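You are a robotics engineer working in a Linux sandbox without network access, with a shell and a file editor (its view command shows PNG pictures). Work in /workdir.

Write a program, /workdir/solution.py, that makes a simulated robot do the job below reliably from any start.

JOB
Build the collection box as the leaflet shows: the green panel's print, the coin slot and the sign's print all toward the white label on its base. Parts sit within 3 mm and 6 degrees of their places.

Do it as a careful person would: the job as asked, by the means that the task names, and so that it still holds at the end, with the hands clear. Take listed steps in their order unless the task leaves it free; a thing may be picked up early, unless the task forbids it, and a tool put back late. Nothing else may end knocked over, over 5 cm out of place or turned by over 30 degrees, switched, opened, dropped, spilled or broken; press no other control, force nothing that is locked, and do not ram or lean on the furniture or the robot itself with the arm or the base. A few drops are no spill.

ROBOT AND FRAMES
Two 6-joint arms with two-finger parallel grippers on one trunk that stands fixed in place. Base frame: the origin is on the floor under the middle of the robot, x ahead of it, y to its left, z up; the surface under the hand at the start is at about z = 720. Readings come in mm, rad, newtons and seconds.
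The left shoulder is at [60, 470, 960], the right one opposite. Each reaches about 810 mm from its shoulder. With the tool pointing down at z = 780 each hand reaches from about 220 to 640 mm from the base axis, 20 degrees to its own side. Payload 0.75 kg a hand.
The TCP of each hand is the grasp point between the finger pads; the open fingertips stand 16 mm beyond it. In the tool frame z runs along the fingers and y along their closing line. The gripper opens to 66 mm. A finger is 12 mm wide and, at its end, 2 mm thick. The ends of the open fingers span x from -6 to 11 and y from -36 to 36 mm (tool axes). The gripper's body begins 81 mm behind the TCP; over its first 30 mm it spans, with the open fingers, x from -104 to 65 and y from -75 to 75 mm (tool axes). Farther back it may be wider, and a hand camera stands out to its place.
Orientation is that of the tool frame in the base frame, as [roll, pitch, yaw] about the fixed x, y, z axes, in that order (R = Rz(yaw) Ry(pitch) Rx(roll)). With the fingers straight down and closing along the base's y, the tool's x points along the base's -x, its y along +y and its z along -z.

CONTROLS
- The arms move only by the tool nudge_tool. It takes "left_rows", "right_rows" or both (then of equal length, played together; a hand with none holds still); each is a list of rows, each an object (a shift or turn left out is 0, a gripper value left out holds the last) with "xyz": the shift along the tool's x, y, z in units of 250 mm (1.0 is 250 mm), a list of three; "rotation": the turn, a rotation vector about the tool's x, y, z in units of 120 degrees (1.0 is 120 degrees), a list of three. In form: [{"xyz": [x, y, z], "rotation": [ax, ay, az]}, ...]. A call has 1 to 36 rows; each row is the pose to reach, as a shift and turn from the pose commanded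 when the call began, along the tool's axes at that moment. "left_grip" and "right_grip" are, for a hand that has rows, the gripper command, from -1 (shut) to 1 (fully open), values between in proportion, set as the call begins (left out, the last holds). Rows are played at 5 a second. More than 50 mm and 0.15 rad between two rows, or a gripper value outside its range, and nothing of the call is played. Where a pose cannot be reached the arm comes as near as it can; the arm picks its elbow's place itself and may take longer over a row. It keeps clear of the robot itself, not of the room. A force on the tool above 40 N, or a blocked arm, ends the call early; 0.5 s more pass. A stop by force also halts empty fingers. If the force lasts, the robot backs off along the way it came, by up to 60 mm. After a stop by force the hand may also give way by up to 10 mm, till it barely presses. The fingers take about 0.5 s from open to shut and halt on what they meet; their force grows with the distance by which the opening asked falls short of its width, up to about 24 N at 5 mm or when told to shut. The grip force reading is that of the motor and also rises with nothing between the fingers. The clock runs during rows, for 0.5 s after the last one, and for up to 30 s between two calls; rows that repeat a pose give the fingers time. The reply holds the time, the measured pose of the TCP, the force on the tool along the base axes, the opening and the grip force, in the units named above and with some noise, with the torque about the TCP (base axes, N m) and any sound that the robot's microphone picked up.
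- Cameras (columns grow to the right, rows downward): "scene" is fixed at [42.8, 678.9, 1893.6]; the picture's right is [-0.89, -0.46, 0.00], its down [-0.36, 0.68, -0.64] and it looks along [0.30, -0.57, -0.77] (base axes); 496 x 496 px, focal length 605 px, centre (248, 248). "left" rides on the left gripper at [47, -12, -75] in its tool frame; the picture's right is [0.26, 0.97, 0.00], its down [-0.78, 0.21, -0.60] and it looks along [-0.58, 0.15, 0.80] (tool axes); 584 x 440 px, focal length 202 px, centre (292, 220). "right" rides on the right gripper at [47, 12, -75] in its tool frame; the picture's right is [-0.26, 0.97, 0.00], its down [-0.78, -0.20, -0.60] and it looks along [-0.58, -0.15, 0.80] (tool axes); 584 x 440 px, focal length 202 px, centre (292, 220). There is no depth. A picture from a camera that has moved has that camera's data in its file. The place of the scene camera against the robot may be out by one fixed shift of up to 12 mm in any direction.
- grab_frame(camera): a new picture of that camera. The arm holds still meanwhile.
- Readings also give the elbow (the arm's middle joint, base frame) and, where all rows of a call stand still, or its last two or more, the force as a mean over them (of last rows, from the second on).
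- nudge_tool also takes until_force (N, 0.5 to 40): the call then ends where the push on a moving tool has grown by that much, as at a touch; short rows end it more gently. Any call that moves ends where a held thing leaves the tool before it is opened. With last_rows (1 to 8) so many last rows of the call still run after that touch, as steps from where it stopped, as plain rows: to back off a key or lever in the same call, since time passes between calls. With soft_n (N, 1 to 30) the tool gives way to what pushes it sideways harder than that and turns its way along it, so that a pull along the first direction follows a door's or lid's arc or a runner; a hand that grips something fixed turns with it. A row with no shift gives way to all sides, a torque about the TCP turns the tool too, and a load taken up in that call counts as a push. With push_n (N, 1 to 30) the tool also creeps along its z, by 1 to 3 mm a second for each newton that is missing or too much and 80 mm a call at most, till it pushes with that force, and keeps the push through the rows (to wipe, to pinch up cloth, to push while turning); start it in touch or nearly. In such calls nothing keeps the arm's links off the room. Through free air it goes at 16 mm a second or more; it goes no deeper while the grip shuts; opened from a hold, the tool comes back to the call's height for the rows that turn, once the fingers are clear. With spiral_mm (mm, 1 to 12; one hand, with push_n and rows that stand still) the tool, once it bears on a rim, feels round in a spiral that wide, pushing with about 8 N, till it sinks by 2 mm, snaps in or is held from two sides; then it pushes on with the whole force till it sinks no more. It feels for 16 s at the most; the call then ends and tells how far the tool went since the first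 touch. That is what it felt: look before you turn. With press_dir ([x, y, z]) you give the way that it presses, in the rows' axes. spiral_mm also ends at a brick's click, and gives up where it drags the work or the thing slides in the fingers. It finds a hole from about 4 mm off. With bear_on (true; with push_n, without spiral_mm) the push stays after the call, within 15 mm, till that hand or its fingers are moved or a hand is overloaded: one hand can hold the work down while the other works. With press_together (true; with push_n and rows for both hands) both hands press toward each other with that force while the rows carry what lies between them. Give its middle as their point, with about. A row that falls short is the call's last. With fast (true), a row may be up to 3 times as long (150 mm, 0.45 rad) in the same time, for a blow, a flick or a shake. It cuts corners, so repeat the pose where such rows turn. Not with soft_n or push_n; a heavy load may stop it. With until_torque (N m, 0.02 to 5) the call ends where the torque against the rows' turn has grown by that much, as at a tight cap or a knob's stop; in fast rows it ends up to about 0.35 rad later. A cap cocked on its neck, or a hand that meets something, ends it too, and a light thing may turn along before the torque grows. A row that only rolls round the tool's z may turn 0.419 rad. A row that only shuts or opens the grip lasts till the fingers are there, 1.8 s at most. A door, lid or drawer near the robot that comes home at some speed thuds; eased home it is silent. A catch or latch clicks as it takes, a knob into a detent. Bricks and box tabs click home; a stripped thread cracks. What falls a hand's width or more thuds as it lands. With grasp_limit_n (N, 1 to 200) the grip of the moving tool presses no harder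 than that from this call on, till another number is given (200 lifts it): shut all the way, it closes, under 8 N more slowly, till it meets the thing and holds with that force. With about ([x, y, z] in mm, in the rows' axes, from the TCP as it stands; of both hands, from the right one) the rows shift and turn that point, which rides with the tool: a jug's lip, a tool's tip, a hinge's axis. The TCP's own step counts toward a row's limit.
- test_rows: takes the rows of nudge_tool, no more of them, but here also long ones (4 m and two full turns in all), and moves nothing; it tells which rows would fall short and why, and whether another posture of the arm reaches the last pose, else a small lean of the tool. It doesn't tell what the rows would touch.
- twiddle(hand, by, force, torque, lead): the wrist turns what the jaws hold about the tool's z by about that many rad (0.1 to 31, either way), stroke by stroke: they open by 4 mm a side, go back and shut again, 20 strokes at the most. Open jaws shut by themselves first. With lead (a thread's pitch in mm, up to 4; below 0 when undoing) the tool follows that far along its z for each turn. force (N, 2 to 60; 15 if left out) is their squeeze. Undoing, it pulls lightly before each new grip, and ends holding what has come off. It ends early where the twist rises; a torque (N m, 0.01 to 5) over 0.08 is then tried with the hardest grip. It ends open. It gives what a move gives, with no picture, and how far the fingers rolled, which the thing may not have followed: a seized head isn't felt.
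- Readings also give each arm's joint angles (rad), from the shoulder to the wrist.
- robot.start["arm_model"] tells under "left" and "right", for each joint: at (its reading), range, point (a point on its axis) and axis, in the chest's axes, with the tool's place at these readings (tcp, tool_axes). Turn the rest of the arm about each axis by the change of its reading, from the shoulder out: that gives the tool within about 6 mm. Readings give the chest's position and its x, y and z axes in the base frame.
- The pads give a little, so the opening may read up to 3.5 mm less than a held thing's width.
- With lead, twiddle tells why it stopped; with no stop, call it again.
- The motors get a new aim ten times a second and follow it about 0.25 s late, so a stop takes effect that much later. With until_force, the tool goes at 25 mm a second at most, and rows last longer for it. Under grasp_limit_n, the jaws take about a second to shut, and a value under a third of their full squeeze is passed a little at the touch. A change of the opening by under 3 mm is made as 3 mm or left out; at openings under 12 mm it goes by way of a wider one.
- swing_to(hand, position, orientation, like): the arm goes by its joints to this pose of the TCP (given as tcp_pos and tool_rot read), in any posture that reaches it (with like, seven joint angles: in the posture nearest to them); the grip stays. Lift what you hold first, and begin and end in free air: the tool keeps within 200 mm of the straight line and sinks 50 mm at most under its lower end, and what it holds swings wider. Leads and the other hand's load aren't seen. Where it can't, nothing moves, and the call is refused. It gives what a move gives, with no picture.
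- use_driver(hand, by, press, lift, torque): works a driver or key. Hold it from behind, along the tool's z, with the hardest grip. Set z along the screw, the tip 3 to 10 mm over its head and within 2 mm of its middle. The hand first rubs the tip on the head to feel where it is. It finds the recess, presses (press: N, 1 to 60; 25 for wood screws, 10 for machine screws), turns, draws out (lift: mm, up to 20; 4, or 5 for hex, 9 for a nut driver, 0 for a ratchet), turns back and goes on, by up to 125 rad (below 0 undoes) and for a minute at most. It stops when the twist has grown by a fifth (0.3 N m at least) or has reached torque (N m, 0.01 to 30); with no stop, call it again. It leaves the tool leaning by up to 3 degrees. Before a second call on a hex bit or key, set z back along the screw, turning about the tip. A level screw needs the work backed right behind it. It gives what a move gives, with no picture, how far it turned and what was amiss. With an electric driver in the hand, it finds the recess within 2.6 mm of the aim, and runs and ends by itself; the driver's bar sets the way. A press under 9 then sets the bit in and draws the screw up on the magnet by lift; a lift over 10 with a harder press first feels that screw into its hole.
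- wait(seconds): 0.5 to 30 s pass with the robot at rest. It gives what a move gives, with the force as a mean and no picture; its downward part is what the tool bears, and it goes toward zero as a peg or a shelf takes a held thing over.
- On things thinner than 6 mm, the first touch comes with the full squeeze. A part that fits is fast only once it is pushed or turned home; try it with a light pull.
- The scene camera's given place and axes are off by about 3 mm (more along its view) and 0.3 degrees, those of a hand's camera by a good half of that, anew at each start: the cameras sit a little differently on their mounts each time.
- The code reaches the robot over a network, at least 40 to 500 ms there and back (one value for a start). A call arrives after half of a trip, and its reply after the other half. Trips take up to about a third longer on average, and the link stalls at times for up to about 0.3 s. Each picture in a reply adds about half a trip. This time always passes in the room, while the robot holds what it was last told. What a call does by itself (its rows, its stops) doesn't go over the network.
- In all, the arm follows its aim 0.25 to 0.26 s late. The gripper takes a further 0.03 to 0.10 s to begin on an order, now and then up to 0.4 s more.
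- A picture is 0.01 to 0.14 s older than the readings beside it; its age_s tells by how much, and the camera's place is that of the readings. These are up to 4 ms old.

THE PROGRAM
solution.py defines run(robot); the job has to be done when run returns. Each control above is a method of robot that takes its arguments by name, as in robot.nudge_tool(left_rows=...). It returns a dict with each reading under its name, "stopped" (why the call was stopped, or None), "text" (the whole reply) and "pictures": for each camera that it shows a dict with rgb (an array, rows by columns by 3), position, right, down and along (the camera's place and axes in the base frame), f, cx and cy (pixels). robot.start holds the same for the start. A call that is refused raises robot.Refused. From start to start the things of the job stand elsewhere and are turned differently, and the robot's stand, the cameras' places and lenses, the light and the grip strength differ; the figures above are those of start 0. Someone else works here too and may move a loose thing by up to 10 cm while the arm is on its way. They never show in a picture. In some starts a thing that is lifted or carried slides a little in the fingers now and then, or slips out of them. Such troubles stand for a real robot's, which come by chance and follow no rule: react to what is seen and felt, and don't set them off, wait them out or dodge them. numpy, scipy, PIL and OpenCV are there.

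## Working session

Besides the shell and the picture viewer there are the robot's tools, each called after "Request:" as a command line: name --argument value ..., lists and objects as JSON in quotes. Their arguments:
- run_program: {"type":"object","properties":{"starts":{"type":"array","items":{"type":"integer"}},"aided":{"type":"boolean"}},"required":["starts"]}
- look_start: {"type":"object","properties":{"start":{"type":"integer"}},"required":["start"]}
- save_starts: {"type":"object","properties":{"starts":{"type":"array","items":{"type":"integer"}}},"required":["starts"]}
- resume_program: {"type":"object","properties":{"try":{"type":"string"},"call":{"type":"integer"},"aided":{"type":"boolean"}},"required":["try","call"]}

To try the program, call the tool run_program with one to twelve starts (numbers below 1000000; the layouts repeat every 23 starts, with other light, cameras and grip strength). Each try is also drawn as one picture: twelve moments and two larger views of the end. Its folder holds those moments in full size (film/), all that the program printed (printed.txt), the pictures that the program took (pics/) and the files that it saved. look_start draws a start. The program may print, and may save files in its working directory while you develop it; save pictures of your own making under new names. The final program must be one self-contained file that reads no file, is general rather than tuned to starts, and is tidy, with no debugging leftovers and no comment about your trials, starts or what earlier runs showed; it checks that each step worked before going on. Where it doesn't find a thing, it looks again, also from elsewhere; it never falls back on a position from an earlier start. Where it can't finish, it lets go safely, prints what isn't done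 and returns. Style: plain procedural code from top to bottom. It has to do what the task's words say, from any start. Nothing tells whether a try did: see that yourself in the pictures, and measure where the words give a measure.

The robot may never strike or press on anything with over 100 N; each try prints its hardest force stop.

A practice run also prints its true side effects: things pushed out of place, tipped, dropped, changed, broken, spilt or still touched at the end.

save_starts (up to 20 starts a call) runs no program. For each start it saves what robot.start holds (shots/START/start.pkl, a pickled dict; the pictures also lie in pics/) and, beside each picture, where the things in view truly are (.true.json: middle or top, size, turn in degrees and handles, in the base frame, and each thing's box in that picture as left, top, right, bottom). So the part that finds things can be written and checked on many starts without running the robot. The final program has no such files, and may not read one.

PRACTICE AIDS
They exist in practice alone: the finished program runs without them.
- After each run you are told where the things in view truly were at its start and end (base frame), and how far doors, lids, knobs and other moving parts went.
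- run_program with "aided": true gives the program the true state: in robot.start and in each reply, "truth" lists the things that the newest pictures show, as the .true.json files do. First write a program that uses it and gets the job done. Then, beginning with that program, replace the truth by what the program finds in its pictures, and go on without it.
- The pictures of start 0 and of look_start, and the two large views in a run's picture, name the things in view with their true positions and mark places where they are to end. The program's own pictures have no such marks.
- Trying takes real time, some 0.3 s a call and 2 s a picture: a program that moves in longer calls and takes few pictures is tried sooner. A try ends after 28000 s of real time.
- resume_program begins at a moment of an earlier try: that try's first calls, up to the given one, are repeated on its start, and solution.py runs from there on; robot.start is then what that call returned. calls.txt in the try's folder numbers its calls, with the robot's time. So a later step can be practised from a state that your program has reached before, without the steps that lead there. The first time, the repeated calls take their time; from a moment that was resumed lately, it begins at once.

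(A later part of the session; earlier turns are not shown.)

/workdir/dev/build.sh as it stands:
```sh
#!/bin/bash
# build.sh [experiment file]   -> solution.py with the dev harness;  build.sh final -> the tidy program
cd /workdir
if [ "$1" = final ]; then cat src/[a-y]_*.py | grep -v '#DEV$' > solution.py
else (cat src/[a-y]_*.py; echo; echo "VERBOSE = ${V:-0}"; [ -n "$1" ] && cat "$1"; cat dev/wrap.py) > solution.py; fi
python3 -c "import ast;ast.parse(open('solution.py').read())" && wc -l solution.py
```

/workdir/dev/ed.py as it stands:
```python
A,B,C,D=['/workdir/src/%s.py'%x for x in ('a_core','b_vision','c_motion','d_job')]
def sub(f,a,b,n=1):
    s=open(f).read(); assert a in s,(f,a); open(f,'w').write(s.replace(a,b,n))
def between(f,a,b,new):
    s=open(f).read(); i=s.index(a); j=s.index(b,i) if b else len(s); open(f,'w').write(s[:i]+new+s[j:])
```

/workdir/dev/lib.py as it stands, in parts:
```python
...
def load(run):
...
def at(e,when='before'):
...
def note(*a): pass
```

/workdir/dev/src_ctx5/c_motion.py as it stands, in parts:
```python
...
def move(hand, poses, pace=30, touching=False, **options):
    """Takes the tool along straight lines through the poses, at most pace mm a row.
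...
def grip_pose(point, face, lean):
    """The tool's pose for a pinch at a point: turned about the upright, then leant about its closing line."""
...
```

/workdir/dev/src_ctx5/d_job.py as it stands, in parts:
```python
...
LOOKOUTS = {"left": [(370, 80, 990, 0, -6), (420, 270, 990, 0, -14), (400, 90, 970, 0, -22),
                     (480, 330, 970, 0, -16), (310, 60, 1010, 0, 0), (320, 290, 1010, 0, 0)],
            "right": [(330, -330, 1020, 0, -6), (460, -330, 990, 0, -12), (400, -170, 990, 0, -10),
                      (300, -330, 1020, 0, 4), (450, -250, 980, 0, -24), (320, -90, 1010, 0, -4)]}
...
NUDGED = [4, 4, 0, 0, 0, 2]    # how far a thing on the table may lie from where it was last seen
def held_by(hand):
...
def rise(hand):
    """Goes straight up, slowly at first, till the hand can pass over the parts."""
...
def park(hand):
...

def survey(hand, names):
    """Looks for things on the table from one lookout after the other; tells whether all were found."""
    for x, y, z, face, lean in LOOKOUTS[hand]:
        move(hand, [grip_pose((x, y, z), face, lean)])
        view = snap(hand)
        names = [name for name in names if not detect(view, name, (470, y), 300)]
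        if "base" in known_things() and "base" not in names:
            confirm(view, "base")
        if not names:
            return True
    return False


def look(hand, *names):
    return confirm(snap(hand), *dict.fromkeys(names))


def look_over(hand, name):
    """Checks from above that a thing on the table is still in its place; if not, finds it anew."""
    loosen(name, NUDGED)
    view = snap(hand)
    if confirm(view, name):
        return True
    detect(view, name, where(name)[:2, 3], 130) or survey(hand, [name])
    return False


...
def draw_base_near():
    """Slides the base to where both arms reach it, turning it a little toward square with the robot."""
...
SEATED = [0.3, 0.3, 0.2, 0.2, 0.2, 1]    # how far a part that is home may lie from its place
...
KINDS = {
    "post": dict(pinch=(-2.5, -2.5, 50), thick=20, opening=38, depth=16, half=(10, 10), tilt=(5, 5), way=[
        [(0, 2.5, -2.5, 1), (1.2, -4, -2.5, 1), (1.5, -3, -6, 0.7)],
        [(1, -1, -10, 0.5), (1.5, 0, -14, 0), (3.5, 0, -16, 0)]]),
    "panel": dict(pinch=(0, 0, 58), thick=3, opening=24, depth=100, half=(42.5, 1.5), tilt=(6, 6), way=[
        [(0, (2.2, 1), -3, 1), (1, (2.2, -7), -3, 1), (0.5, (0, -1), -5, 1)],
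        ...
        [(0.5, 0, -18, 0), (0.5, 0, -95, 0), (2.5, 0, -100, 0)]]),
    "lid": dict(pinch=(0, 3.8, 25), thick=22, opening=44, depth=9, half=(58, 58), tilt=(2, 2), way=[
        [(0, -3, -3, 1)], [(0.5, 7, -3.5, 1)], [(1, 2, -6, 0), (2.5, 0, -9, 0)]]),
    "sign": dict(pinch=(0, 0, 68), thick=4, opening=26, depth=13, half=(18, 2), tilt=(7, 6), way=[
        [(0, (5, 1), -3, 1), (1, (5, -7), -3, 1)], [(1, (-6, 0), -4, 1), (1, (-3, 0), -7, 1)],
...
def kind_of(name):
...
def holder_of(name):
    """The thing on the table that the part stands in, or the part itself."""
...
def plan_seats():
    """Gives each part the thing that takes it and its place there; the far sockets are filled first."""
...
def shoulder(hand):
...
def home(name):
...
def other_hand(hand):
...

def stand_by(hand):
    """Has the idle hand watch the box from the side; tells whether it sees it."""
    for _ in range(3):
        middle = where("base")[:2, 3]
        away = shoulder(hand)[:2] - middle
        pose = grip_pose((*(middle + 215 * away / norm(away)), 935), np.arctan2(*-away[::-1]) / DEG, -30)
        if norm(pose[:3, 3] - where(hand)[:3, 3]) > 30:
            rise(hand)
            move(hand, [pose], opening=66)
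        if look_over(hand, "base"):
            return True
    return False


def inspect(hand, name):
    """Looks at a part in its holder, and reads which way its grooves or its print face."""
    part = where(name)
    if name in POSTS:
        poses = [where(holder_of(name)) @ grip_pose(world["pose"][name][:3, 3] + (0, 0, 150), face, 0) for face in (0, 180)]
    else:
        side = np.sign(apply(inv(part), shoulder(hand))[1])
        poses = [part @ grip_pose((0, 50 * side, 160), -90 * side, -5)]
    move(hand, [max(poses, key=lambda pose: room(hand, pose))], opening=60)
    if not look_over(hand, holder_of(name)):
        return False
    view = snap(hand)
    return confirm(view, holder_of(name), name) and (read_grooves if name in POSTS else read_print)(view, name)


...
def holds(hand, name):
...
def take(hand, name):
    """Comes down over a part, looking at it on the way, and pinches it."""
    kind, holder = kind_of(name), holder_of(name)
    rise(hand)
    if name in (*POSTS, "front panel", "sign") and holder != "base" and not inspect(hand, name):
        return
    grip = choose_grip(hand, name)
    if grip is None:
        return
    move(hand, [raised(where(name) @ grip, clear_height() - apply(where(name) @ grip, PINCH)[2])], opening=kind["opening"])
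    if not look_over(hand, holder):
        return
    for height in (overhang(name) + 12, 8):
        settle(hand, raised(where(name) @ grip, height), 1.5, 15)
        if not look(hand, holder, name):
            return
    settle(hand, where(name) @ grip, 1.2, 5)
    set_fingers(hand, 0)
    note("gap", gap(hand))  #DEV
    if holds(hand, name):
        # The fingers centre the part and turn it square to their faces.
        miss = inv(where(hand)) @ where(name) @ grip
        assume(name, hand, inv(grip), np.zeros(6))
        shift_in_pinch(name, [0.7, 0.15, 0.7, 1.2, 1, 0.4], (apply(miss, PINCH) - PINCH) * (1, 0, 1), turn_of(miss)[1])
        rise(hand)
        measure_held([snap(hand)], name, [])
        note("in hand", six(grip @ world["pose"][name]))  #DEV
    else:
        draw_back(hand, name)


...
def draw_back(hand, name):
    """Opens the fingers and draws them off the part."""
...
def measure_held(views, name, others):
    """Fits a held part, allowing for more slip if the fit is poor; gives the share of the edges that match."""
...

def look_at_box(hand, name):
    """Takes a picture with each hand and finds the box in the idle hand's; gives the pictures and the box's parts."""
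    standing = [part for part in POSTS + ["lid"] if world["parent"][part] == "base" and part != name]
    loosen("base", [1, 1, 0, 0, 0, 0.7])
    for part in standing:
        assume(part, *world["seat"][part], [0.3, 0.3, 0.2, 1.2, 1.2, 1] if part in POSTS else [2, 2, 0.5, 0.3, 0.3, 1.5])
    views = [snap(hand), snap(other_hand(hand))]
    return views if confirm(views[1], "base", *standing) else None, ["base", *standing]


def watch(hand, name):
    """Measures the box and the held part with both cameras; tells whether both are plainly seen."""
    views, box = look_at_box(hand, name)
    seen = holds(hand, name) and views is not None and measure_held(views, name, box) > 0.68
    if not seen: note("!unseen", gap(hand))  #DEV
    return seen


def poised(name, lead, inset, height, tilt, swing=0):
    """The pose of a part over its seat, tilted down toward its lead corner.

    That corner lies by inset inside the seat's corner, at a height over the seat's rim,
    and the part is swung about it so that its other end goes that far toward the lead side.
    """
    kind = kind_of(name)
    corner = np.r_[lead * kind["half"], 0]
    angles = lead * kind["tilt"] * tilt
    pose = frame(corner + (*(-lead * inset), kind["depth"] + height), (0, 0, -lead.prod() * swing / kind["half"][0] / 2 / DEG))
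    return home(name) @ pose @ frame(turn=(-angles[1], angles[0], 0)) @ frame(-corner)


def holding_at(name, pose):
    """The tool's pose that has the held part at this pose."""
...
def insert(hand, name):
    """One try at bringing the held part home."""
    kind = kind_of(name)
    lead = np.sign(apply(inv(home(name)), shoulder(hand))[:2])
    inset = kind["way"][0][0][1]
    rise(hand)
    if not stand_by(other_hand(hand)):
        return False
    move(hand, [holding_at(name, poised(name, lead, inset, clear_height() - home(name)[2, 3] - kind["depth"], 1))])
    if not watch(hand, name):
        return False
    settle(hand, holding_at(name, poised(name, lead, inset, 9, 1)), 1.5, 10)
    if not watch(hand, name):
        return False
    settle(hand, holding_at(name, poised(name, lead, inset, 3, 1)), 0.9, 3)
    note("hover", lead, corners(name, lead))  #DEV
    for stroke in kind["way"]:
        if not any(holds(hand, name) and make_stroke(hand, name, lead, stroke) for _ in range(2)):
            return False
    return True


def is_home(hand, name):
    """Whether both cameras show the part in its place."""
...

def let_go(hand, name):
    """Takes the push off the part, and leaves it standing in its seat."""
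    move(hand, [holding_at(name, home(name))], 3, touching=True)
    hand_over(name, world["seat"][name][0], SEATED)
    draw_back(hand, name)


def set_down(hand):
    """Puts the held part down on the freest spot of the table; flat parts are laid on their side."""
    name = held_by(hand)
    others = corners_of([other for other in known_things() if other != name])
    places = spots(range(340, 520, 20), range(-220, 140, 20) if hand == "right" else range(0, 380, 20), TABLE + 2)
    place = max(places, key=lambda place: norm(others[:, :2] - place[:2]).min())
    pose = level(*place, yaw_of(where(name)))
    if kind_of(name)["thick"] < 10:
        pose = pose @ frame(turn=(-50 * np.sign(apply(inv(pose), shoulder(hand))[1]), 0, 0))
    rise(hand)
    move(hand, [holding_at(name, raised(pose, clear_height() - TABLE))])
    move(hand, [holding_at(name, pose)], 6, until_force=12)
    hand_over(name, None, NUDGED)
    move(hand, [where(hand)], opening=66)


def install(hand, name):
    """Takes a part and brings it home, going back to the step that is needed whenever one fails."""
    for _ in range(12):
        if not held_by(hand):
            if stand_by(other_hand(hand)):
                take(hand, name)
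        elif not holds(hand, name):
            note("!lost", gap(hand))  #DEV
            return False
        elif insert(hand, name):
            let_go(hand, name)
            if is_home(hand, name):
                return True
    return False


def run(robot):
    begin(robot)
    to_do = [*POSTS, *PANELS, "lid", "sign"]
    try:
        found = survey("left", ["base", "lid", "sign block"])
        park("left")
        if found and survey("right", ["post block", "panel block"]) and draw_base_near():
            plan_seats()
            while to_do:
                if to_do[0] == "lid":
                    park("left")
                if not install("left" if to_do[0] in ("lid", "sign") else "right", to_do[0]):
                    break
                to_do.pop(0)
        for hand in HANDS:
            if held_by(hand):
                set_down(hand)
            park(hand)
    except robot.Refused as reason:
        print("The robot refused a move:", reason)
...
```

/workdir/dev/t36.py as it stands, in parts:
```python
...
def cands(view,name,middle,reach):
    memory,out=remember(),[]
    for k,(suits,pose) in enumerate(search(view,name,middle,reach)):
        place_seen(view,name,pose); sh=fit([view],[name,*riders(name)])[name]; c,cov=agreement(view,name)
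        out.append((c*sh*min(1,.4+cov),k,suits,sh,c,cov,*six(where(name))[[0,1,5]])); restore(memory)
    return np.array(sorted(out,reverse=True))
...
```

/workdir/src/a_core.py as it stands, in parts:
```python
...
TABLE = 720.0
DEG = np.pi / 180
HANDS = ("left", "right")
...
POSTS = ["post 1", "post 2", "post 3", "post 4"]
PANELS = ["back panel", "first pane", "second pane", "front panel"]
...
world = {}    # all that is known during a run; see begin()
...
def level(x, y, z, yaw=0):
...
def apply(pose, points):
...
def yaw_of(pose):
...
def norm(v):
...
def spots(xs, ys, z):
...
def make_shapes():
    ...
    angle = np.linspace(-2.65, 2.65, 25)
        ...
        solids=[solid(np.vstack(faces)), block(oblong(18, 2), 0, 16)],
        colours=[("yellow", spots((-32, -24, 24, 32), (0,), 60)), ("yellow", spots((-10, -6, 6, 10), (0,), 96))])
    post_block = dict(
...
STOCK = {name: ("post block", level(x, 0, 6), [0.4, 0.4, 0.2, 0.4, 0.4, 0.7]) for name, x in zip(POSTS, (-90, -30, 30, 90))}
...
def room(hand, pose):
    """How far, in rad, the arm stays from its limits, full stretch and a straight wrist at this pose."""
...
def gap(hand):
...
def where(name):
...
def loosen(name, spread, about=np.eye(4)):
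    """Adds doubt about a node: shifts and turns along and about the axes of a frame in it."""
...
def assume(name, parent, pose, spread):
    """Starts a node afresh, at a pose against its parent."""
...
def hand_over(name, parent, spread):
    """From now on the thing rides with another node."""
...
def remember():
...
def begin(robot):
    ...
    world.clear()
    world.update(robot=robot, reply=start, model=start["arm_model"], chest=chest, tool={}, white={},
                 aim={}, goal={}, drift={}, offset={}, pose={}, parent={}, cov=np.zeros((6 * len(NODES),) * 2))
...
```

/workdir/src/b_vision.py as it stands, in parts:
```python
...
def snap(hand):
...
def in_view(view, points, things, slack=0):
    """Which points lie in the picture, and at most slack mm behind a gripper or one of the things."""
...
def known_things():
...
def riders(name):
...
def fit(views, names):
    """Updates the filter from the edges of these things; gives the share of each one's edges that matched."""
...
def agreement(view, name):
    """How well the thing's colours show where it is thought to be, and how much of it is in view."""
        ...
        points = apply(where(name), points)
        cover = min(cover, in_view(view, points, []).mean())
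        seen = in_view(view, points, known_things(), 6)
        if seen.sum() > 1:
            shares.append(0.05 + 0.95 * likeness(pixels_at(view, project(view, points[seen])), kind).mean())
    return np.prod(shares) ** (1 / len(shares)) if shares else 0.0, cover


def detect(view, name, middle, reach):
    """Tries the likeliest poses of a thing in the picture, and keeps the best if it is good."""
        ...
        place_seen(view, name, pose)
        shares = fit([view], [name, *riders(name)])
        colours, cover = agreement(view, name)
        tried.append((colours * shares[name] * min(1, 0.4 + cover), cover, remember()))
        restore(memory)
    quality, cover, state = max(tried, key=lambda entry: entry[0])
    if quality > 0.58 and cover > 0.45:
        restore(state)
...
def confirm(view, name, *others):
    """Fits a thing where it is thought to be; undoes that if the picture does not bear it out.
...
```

```bash
cd /workdir/dev && python3 - <<'EOF'
from ed import *
sub(A,''', ("yellow", spots((-10, -6, 6, 10), (0,), 96))])''','])')
EOF
sed -i 's/sh=fit(\[view\],\[name,\*riders(name)\])\[name\]; c,cov/S=fit([view],[name,*riders(name)]); sh=S["all"]; suits=S[name]; c,cov/' t36.py; export OMP_NUM_THREADS=1; (python3 t36.py sign_block 016 018 > a.txt 2>&1 &  (python3 t36.py post_block 016 018; python3 t36.py panel_block 016 018) > b.txt 2>&1; wait); cut -c1-130 a.txt | tr -s ' '; echo; cut -c1-130 b.txt | tr -s ' '
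```

```text
016 11 2 true [468. 308.] | [ 0.83 1. 0.8 0.89 0.93 1. 477.41 313.03 100.69] | next [ 0.77 477.4 318.33 -79.49]
016 11 4 true [468. 308.] | [ 0.76 0. 0.75 0.9 0.85 1. 471.44 306.52 -80.14] | next [ 0.76 470.96 307.29 99.74]
016 11 6 true [468. 308.] | [ 0.44 1. 0.62 0.73 0.94 0.25 458.71 312.27 -93.41] | next [ 0.34 450.29 323.84 82.34]
016 12 2 true [380. 334.] | [ 0.77 0. 0.83 0.88 0.87 1. 406.84 325.91 -92. ] | next [ 0.75 412.05 324.89 88.37]
016 16 2 true [522. 294.] | [ 0.8 0. 0.74 0.87 0.92 1. 552.06 264.19 -126.29] | next [ 0.79 537.6 291
016 22 2 true [599. 326.] | [ 0.25 5. 0.75 0.77 0.8 0. 618.63 360.7 -73.04] | next [ 0.24 613.77 356.65 106.27]
016 22 4 true [599. 326.] | [ 0.83 1. 0.75 0.9 0.92 1. 630.32 316.38 -79.01] | next [ 0.82 629.72 316.06 101.6 ]
016 22 6 true [599. 326.] | [ 0.65 5. 0.61 0.77 0.85 1. 394.64 -216.68 111.08] | next [ 0.63 385.56 -203
016 22 8 true [599. 326.] | [ 0.87 0. 0.78 0.92 0.95 1. 620.12 337.64 102.29] | next [ 0.85 620.15 337.48 -77.36]
016 4 2 true [409. 363.] | [ 0.94 0. 0.87 0.95 0.99 1. 418.98 362.58 120.05] | next [ 0.93 417.66 364.07 -60.12]
016 9 2 true [422. 307.] | [ 0.9 1. 0.9 0.95 0.95 1. 440.51 295.78 60.28] | next [ 0.9 445.03 291.2 -119.6
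018 101 2 true [422. 307.] | [ 0.85 0. 0.89 0.95 0.9 1. 429.67 305.37 -116.49] | next [ 0.85 430.44 306.4
018 104 2 true [380. 334.] | [ 0.81 0. 0.89 0.86 0.94 1. 405.63 334.02 86. ] | next [ 0.76 413.78 329.68 -93.78]
018 104 4 true [380. 334.] | [ 0.95 0. 0.9 0.96 0.99 0.71 377.88 342.18 91.34] | next [ 0.93 353.18 336.77 -87.89]
018 104 6 true [380. 334.] | [ 0.73 1. 0.71 0.82 0.88 1. 392.32 345.15 91.55] | next [ 0.7 364.56 344.73 -88.87]
018 108 2 true [522. 294.] | [ 0.32 1. 0.35 0.54 0.6 0.62 691.38 314.33 -121.03] | next [ 0.28 652.16 296.2
018 108 4 true [522. 294.] | [ 0.81 1. 0.63 0.83 0.97 1. 534.7 293.64 -121.17] | next [ 0.71 535.16 293.8
018 108 6 true [522. 294.] | [ 0.79 1. 0.86 0.87 0.91 1. 542.07 296.26 -118.32] | next [ 0.77 542.56 30
018 117 2 true [454. 365.] | [ 0.89 1. 0.79 0.9 0.98 1. 451.36 371.78 -77.44] | next [ 0.86 447.65 373.04 102.56]
018 200 2 true [522. 294.] | [ 0.49 2. 0.54 0.64 0.86 0.5 672.67 264.92 -147.89] | next [ 0.47 683.89 291.5
018 200 4 true [522. 294.] | [ 0.87 2. 0.84 0.93 0.94 1. 540.59 306.33 -114.88] | next [ 0.82 539.45 307.1
018 201 2 true [508. 389.] | [ 0.57 3. 0.61 0.66 0.86 0.83 454.72 381.36 121.07] | next [ 0.53 463.91 418.46 -56.8 ]
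018 201 4 true [508. 389.] | [ 0.91 0. 0.85 0.92 0.98 1. 530.27 399.23 -70.67] | next [ 0.9 527.36 399.14 109.73]
018 202 2 true [426. 360.] | [ 0.87 0. 0.89 0.96 0.91 1. 427.84 371.82 -95.99] | next [ 0.86 421.76 371.87 83.9 ]
018 203 2 true [473. 306.] | [ 0.82 5. 0.87 0.93 0.98 0.5 474.75 312.55 -59.25] | next [ 0.79 482.39 305.19 119.21]
018 205 2 true [451. 374.] | [ 0.9 6. 0.9 0.93 0.97 0.96 469.15 382.71 -120.35] | next [ 0.88 478.77 38
018 206 2 true [599. 326.] | [ 0.46 3. 0.7 0.7 0.66 1. 766.11 103.48 85.9 ] | next [ 0.44 776.15 102.86 -94.8 ]
018 206 4 true [599. 326.] | [ 0.89 0. 0.81 0.92 0.97 1. 618.45 333.23 -76.62] | next [ 0.89 618.16 333.31 103.42]
018 206 6 true [599. 326.] | [ 0.25 7. 0.57 0.68 0.9 0. 613.6 328.87 122.17] | next [ 0.2 609.15 327.36 -61.13]
018 206 8 true [599. 326.] | [ 0.88 3. 0.81 0.89 0.98 1. 617.07 343.11 106.73] | next [ 0.88 616.67 343.07 -73.07]
018 206 10 true [599. 326.] | [ 0.6 0. 0.44 0.7 0.86 1. 393.01 -216.73 -65.18] | next [ 0.6 392.9 -2
018 206 12 true [599. 326.] | [ 0.82 6. 0.8 0.92 0.89 1. 618.87 324.27 -76.77] | next [ 0.82 620.19 325.42 103.09

016 11 9 true [ 361. -297.] | [ 0.81 1. 0.84 0.83 0.97 0.88 361.46 -391.34 87.79] | next [ 0.73 361.1 -3
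016 12 5 true [ 435. -224.] | [ 0.81 1. 0.9 0.84 0.97 1. 427.7 -316.2 -99.82] | next [ 0.81 427.26 -3
016 12 7 true [ 435. -224.] | [ 0.36 3. 0.41 0.65 0.62 0.5 416.89 -374.08 80.17] | next [ 0.34 417.18 -3
016 12 9 true [ 435. -224.] | [ 0.8 0. 0.9 0.83 0.96 1. 421.55 -315.86 80.14] | next [ 0.75 421.57 -3
016 12 11 true [ 435. -224.] | [ 0.56 1. 0.71 0.78 0.99 0.33 426.87 -305.52 80.8 ] | next [ 0.54 426.52 -
016 16 5 true [ 417. -284.] | [ 0.78 0. 0.89 0.8 0.97 0.79 373.72 -368.17 60.45] | next [ 0.76 373.67 -3
016 4 5 true [ 386. -238.] | [ 0.85 0. 0.88 0.85 1. 0.96 390.56 -317.71 99.61] | next [ 0.81 391.25 -31
016 9 5 true [ 408. -222.] | [ 0.83 1. 0.9 0.87 0.95 1. 408.64 -312.31 83.45] | next [ 0.75 408.88 -31
018 101 5 true [ 408. -222.] | [ 0.82 1. 0.9 0.9 0.92 1. 407.87 -311.02 83.54] | next [ 0.77 408.79 -
018 104 9 true [ 435. -224.] | [ 0.39 4. 0.45 0.65 0.6 1. 414.77 -377.17 80.25] | next [ 0.39 416.5 -
018 104 11 true [ 435. -224.] | [ 0.78 1. 0.77 0.86 0.91 0.62 425.49 -308.14 80.21] | next [ 0.66 426.11 
018 108 9 true [ 417. -284.] | [ 0.87 1. 0.83 0.87 1. 1. 371.18 -369.14 60.23] | next [ 0.79 372.3 -
018 117 5 true [ 400. -229.] | [ 0.87 0. 0.87 0.88 0.99 1. 401.65 -315.01 95.38] | next [ 0.8 401.38 -
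018 200 7 true [ 417. -284.] | [ 0.8 0. 0.81 0.81 0.98 1. 370.16 -366.89 60.09] | next [ 0.74 371.65 -
018 200 9 true [ 417. -284.] | [ 0.13 3. 0.14 0.25 0.57 0.5 471.43 -210. 52.57] | next [ 0.11 470.41 -
018 201 7 true [ 327. -205.] | [ 0.84 1. 0.89 0.87 0.97 0.96 366.59 -277.63 115.74] | next [ 0.79 366.4 -
018 202 5 true [ 429. -206.] | [ 0.33 0. 0.87 0.85 0.97 0. 431.86 -301.76 -84.09] | next [ 0.31 427.85 -
018 202 7 true [ 429. -206.] | [ 0.38 2. 0.42 0.62 0.61 0.75 437.4 -351.53 95.35] | next [ 0.35 437.61 -
018 202 9 true [ 429. -206.] | [ 0.8 0. 0.75 0.82 0.97 1. 434.33 -296.46 96.05] | next [ 0.75 435.06 -
018 203 5 true [ 398. -259.] | [ 0.83 0. 0.88 0.86 0.96 1. 364.55 -341.3 68.57] | next [ 0.79 364.92 -
018 205 5 true [ 372. -216.] | [ 0.9 1. 0.86 0.91 0.99 1. 374.46 -303.87 93.24] | next [ 0.78 374.95 -
016 11 9 true [ 452. -297.] | [ 0.83 0. 0.88 0.94 0.88 1. 516.25 -359.32 -79.51] | next [ 0.22 508.32 -3
016 12 5 true [ 529. -244.] | [ 0.67 0. 0.8 0.9 0.84 0.5 586.75 -301.18 -85.69] | next [ 0.24 492.31 -1
016 12 7 true [ 529. -244.] | [ 0.58 0. 0.87 0.89 0.73 0.5 580.36 -313.84 -87.72] | next [ 0.24 507.22 -1
016 12 9 true [ 529. -244.] | [ 0.76 0. 0.83 0.88 0.96 0.5 576.28 -313.82 -87.27] | next [ 0.75 574.07 -3
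016 12 11 true [ 529. -244.] | [ 0.8 0. 0.89 0.91 0.87 1. 580.19 -299.63 -86.38] | next [ 0.26 486.77 -
016 16 5 true [ 527. -277.] | [ 0.61 0. 0.89 0.87 0.7 0.75 572.93 -356.26 -96.68] | next [ 0.18 523.28 -2
016 4 5 true [ 514. -283.] | [ 0.65 0. 0.8 0.88 0.74 0.75 552.95 -338.84 -91.72] | next [ 0.31 567.71 -35
016 9 5 true [ 496. -335.] | [ 0.74 0. 0.88 0.92 0.81 0.96 545.66 -402.49 -91.91] | next [ 0.39 525.92 -42
018 101 5 true [ 496. -335.] | [ 0.72 0. 0.9 0.93 0.78 0.83 543.92 -400.98 -91.81] | next [ 0.25 473.95 -
018 104 9 true [ 529. -244.] | [ 0.48 0. 0.82 0.83 0.64 0.5 581.97 -318.3 -89.05] | next [ 0.22 483.92 -
018 104 11 true [ 529. -244.] | [ 0.71 0. 0.88 0.89 0.8 0.92 582.73 -306.11 -87.07] | next [ 0.2 503.03 
018 108 9 true [ 527. -277.] | [ 0.59 3. 0.87 0.9 0.73 0.5 575.19 -325.98 -90.6 ] | next [ 0.58 572.64 -
018 117 5 true [ 497. -252.] | [ 0.69 0. 0.88 0.91 0.83 0.5 549.35 -299.09 -79.14] | next [ 0.17 517.17 -
018 200 7 true [ 527. -277.] | [ 0.47 0. 0.87 0.87 0.6 0.5 565.98 -355.19 -97.33] | next [ 0.15 629.51 -
018 200 9 true [ 527. -277.] | [ 0.87 0. 0.86 0.91 0.96 0.92 563.32 -344.79 -96.33] | next [ 0.17 490.08 -
018 201 7 true [ 502. -237.] | [ 0.74 0. 0.86 0.92 0.88 0.5 549.63 -284.18 -88.59] | next [ 0.21 465.45 -
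018 202 5 true [ 529. -257.] | [ 0.53 0. 0.82 0.84 0.7 0.5 573.34 -355.18 -96.87] | next [ 0.28 504.87 -
018 202 7 true [ 529. -257.] | [ 0.88 0. 0.89 0.93 0.95 0.92 566.82 -317.62 -90.82] | next [ 0.19 617.62 -
018 202 9 true [ 529. -257.] | [ 0.7 0. 0.89 0.85 0.83 0.75 571.43 -320.29 -90.17] | next [ 0.2 475.27 -
018 203 5 true [ 539. -272.] | [ 0.81 1. 0.88 0.88 0.92 0.75 571.02 -375.57 -108.02] | next [ 0.68 568.31 -
018 205 5 true [ 499. -270.] | [ 0.66 0. 0.88 0.94 0.79 0.5 546.53 -319.37 -83.89] | next [ 0.26 502.36 -
```

```bash
cd /workdir/dev && cat > e6.py <<'EOF'
from ed import *
sub(B,'''        cover = min(cover, in_view(view, points, []).mean())
        seen = in_view(view, points, known_things(), 6)
''','''        seen = in_view(view, points, known_things(), 6)
        cover = min(cover, in_view(view, points, []).mean(), seen.sum() / 2)
''')
sub(B,'''        shares = fit([view], [name, *riders(name)])
        colours, cover = agreement(view, name)
        tried.append((colours * shares[name] * min(1, 0.4 + cover), cover, remember()))''','''        share = fit([view], [name, *riders(name)])["all"]
        colours, cover = agreement(view, name)
        tried.append((colours * share * min(1, 0.4 + cover), cover, remember()))''')
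sub(B,'quality > 0.58 and','quality > 0.62 and')
# strokes
between(D,'    "post": dict(pinch','    "panel": dict(pinch','''    "post": dict(pinch=(-2.5, -2.5, 50), thick=20, opening=38, depth=16, half=(10, 10), tilt=(7, 7), way=[
        [(0, 2.5, -2.5, 1), (2, -3.5, -2.5, 1), (2.5, -3, -4.5, 0.7)],
        [(1.5, -2, -10, 0.5), (2, 0, -14, 0), (3.5, 0, -16, 0)]]),
''')
between(D,'    "lid": dict(pinch','    "sign": dict(pinch','''    "lid": dict(pinch=(0, 3.8, 21), thick=22, opening=44, depth=9, half=(58, 58), tilt=(3.5, 3.5), way=[
        [(0, -3, -6.5, 1)], [(1, 6, -6.5, 1)],
        [(1, 4, -7, 0.4), (1, 2, -8, 0), (2, (3, -3), -9, 0), (2, (-3, 3), -9, 0), (2, 3, -9, 0), (2, -3, -9, 0), (2.5, 0, -9, 0)]]),
''')
between(D,'def survey','def look(','''def survey(hand, names):
    """Looks for things on the table from one lookout after the other; tells whether all were found."""
    park(other_hand(hand))
    rise(hand)
    for x, y, z, face, lean in LOOKOUTS[hand]:
        move(hand, [grip_pose((x, y, z), face, lean)])
        view = snap(hand)
        if "base" in known_things():
            confirm(view, *with_frame("base"))
        names = [name for name in names if not detect(view, name, (470, y), 300)]
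        if not names:
            return True
    return False


def with_frame(name):
    """The thing and, of the box, the posts and the lid, each loosely in its place."""
    parts = [part for part in riders(name) if name == "base" and part not in PANELS]
    for part in parts:
        loosen_in_seat(part)
    return [name, *parts]


''')
EOF
grep -n "other_hand\|standing" ../src/d_job.py
```

```text
24:    standing = [name for name in SHAPES if world["parent"][name] not in HANDS]
25:    return 35 + max(TABLE + 124, corners_of(standing)[:, 2].max())
241:def other_hand(hand):
379:    standing = [part for part in POSTS + ["lid"] if world["parent"][part] == "base" and part != name]
381:    for part in standing:
383:    views = [snap(hand), snap(other_hand(hand))]
384:    return views if confirm(views[1], "base", *standing) else None, ["base", *standing]
432:    if not stand_by(other_hand(hand)):
464:    """Takes the push off the part, and leaves it standing in its seat."""
490:            if stand_by(other_hand(hand)):
```

```bash
cd /workdir/dev && python3 - <<'EOF'
s=open('e6.py').read()
s=s[:s.index("between(D,'def survey'")]
exec(s)
sub(D,'''whether all were found."""
''','''whether all were found."""
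    park(other_hand(hand))
    rise(hand)
''')
sub(D,'''def look(hand, *names):''','''def box_frame():
    """The base with the posts and the lid that are home, which may have rocked in their seats."""
    parts = [part for part in world["done"] if part in (*POSTS, "lid")]
    for part in parts:
        assume(part, *world["seat"][part], [0.3, 0.3, 0.2, 1.2, 1.2, 1] if part in POSTS else [2, 2, 0.5, 0.3, 0.3, 1.5])
    return ["base", *parts]


def look(hand, *names):''')
sub(D,'''"""Checks from above that a thing''','''"""Checks that a thing''')
sub(D,'''    if confirm(view, name):
        return True
    detect''','''    if confirm(view, *(box_frame() if name == "base" else [name])):
        return True
    detect''')
between(D,'def stand_by','def inspect','''def stand_by(hand, aside):
    """Has the idle hand watch the box from its own side, turned aside by some degrees; tells whether it sees it."""
    for _ in range(2):
        middle = where("base")[:2, 3]
        face = np.arctan2(*(middle - shoulder(hand)[:2])[::-1]) / DEG - aside * np.sign(shoulder(hand)[1])
        pose = grip_pose(apply(level(*middle, 935, face), (-215, 0, 0)), face, -30)
        if norm(pose[:3, 3] - where(hand)[:3, 3]) > 30:
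            rise(hand)
            move(hand, [pose], opening=66)
        if look_over(hand, "base"):
            return True
    return False


''')
sub(D,'''    kind, holder = kind_of(name), holder_of(name)
    rise(hand)
''','''    kind, holder = kind_of(name), holder_of(name)
''')
sub(D,'''        measure_held([snap(hand)], name, [])
''','''        if holds(hand, name):
            measure_held([snap(hand)], name, [])
''')
between(D,'def look_at_box','def poised','''def look_at_box(hand):
    """Takes a picture with each hand and finds the box in the idle hand's; gives the pictures and the box's parts."""
    loosen("base", [1, 1, 0, 0, 0, 0.7])
    views, box = [snap(hand), snap(other_hand(hand))], box_frame()
    return views if confirm(views[1], *box) else None, box


def watch(hand, name):
    """Measures the box and the held part with both cameras; tells whether both are plainly seen."""
    views, box = look_at_box(hand)
    seen = holds(hand, name) and views is not None and measure_held(views, name, box) > 0.68
    if not seen: note("!unseen", gap(hand))  #DEV
    return seen


''')
sub(D,'''    rise(hand)
    if not stand_by(other_hand(hand)):
        return False
    move(hand, [holding_at(name, poised''','''    move(hand, [holding_at(name, poised''')
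sub(D,'''for _ in range(2)):
            return False
    return True''','''for _ in range(2)):
            return False
    move(hand, [holding_at(name, home(name))], 3, touching=True)    # takes the push off
    return True''')
sub(D,'views, box = look_at_box(hand, name)','views, box = look_at_box(hand)')
between(D,'def let_go','def set_down','''def let_go(hand, name):
    """Opens the fingers; a part that is not over its seat has slipped, and is looked for where it came from."""
    place = where(name)
    if norm(place[:2, 3] - home(name)[:2, 3]) < 25:
        hand_over(name, world["seat"][name][0], SEATED)
    else:
        note("!lost", gap(hand))  #DEV
        assume(name, *STOCK.get(name, (None, level(*place[:2, 3], TABLE, yaw_of(place)), NUDGED)))
    draw_back(hand, name)


''')
between(D,'def install',None,'''def install(hand, name):
    """Takes a part and brings it home, going back to the step that is needed whenever one fails."""
    for attempt in range(15):
        rise(hand)
        if not stand_by(other_hand(hand), attempt // 3 % 3 * 18):
            continue
        if not held_by(hand):
            take(hand, name)
        elif holds(hand, name) and insert(hand, name) or not holds(hand, name):
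            let_go(hand, name)
            if holder_of(name) == "base" and is_home(hand, name):
                return True
    return False


def run(robot):
    begin(robot)
    parts, done = [*POSTS, *PANELS, "lid", "sign"], world["done"]
    try:
        if survey("left", ["base", "lid", "sign block"]) and survey("right", ["post block", "panel block"]) and draw_base_near():
            plan_seats()
            for name in parts:
                if name == "lid":
                    park("left")
                if not install("left" if name in ("lid", "sign") else "right", name):
                    break
                done.append(name)
        for hand in HANDS:
            if held_by(hand):
                set_down(hand)
            park(hand)
    except robot.Refused as reason:
        print("The robot refused a move:", reason)
    print("The collection box is built." if done == parts else "Not done: " + ", ".join(parts[len(done):]))
''')
sub(A,'tool={}, white={},','tool={}, white={}, done=[],')
EOF
cat t20.py; OMP_NUM_THREADS=1 python3 - <<'EOF'
from lib import *
LOG=load('018_start101')[0]; at(LOG[20])
for hand in HANDS:
  for mid in ((362,-30),(400,-80),(380,30)):
    middle=np.array(mid,float); out=[]
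    for aside in (0,18,36):
        face = np.arctan2(*(middle - shoulder(hand)[:2])[::-1]) / DEG - aside * np.sign(shoulder(hand)[1])
        pose = grip_pose(apply(level(*middle, 935, face), (-215, 0, 0)), face, -30)
        out.append((pose[:3,3].round(),round(room(hand,pose),2)))
    print(hand,mid,out)
EOF
```

```text
# offline: planning over all layouts (drag grip, goal, grips for each part)
from lib import *
def note(*a): pass
LOG,M,end=load('015'); import sys
for s in range(23):
    world.clear(); world.update({k:(v.copy() if hasattr(v,'copy') else v) for k,v in LOG[0]['before'].items()})
    T=truth(s)
    for n,t in (('base','collection box base'),('lid','slotted lid'),('sign block','egg-shaped sign'),('post block','post block'),('panel block','panel block')):
        world['pose'][n]=level(*T[t]['centre'][:2],720,T[t]['yaw'])
    for p,y in zip(POSTS,(180,270,180,90)): world['pose'][p]=world['pose'][p]@level(0,0,0,y)
    yaw=yaw_of(where('base')); yaw+=np.clip((45-yaw)%90-45,-22,22); start,goal=where('base'),free_place(yaw)
    poses=(raised(start,50),start,between(start,goal,.5),goal)
    hand,grip=best_grip('base',[(hand,level(0,0,0,side)@grip_pose((x,65.2,24),face,lean)@frame((0.8,0,8)),lean,poses) for hand in HANDS for side in (0,90,180,270) for x in (-48,48) for face in (0,180) for lean in (0,12,-12,24,-24,34,-34)])
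    o='%2d %s %s '%(s,six(goal)[[0,1,5]].round(),hand and '%s %.2f/%d'%(hand[0],min(room(hand,p@grip) for p in poses),180-tilt_of(grip)))
    world['pose']['base']=frame((-5,-15,0))@goal; plan_seats()
    for n in [*POSTS,*PANELS,'lid','sign']:
        h='left' if n in('lid','sign') else 'right'; g=choose_grip(h,n)
        ps=[where(n),home(n),raised(home(n),max(60,kind_of(n)['depth']+25)),raised(where(n),clear_height()-where(n)[2,3])]
        o+=' NONE' if g is None else ' %.2f/%d'%(min(room(h,p@g) for p in ps),round(180-tilt_of(g)))
        assume(n,*world['seat'][n],SEATED)
    print(o)
left (362, -30) [(array([248., 158., 951.]), np.float64(0.25)), (array([312., 184., 951.]), np.float64(0.41)), (array([381., 189., 951.]), np.float64(0.69))]
left (400, -80) [(array([284., 107., 951.]), np.float64(0.28)), (array([348., 134., 951.]), np.float64(0.43)), (array([416., 139., 951.]), np.float64(0.72))]
left (380, 30) [(array([251., 208., 951.]), np.float64(0.26)), (array([312., 239., 951.]), np.float64(0.43)), (array([380., 250., 951.]), np.float64(0.7))]
right (362, -30) [(array([ 238., -211.,  951.]), np.float64(0.27)), (array([ 300., -241.,  951.]), np.float64(0.44)), (array([ 368., -250.,  951.]), np.float64(0.7))]
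right (400, -80) [(array([ 255., -246.,  951.]), np.float64(0.28)), (array([ 314., -282.,  951.]), np.float64(0.45)), (array([ 381., -299.,  951.]), np.float64(0.71))]
right (380, 30) [(array([ 261., -155.,  951.]), np.float64(0.25)), (array([ 325., -183.,  951.]), np.float64(0.41)), (array([ 393., -190.,  951.]), np.float64(0.7))]
```

```bash
cd /workdir && dev/build.sh && python3 -m pyflakes solution.py 2>/dev/null | head
```

```text
1324 solution.py
```

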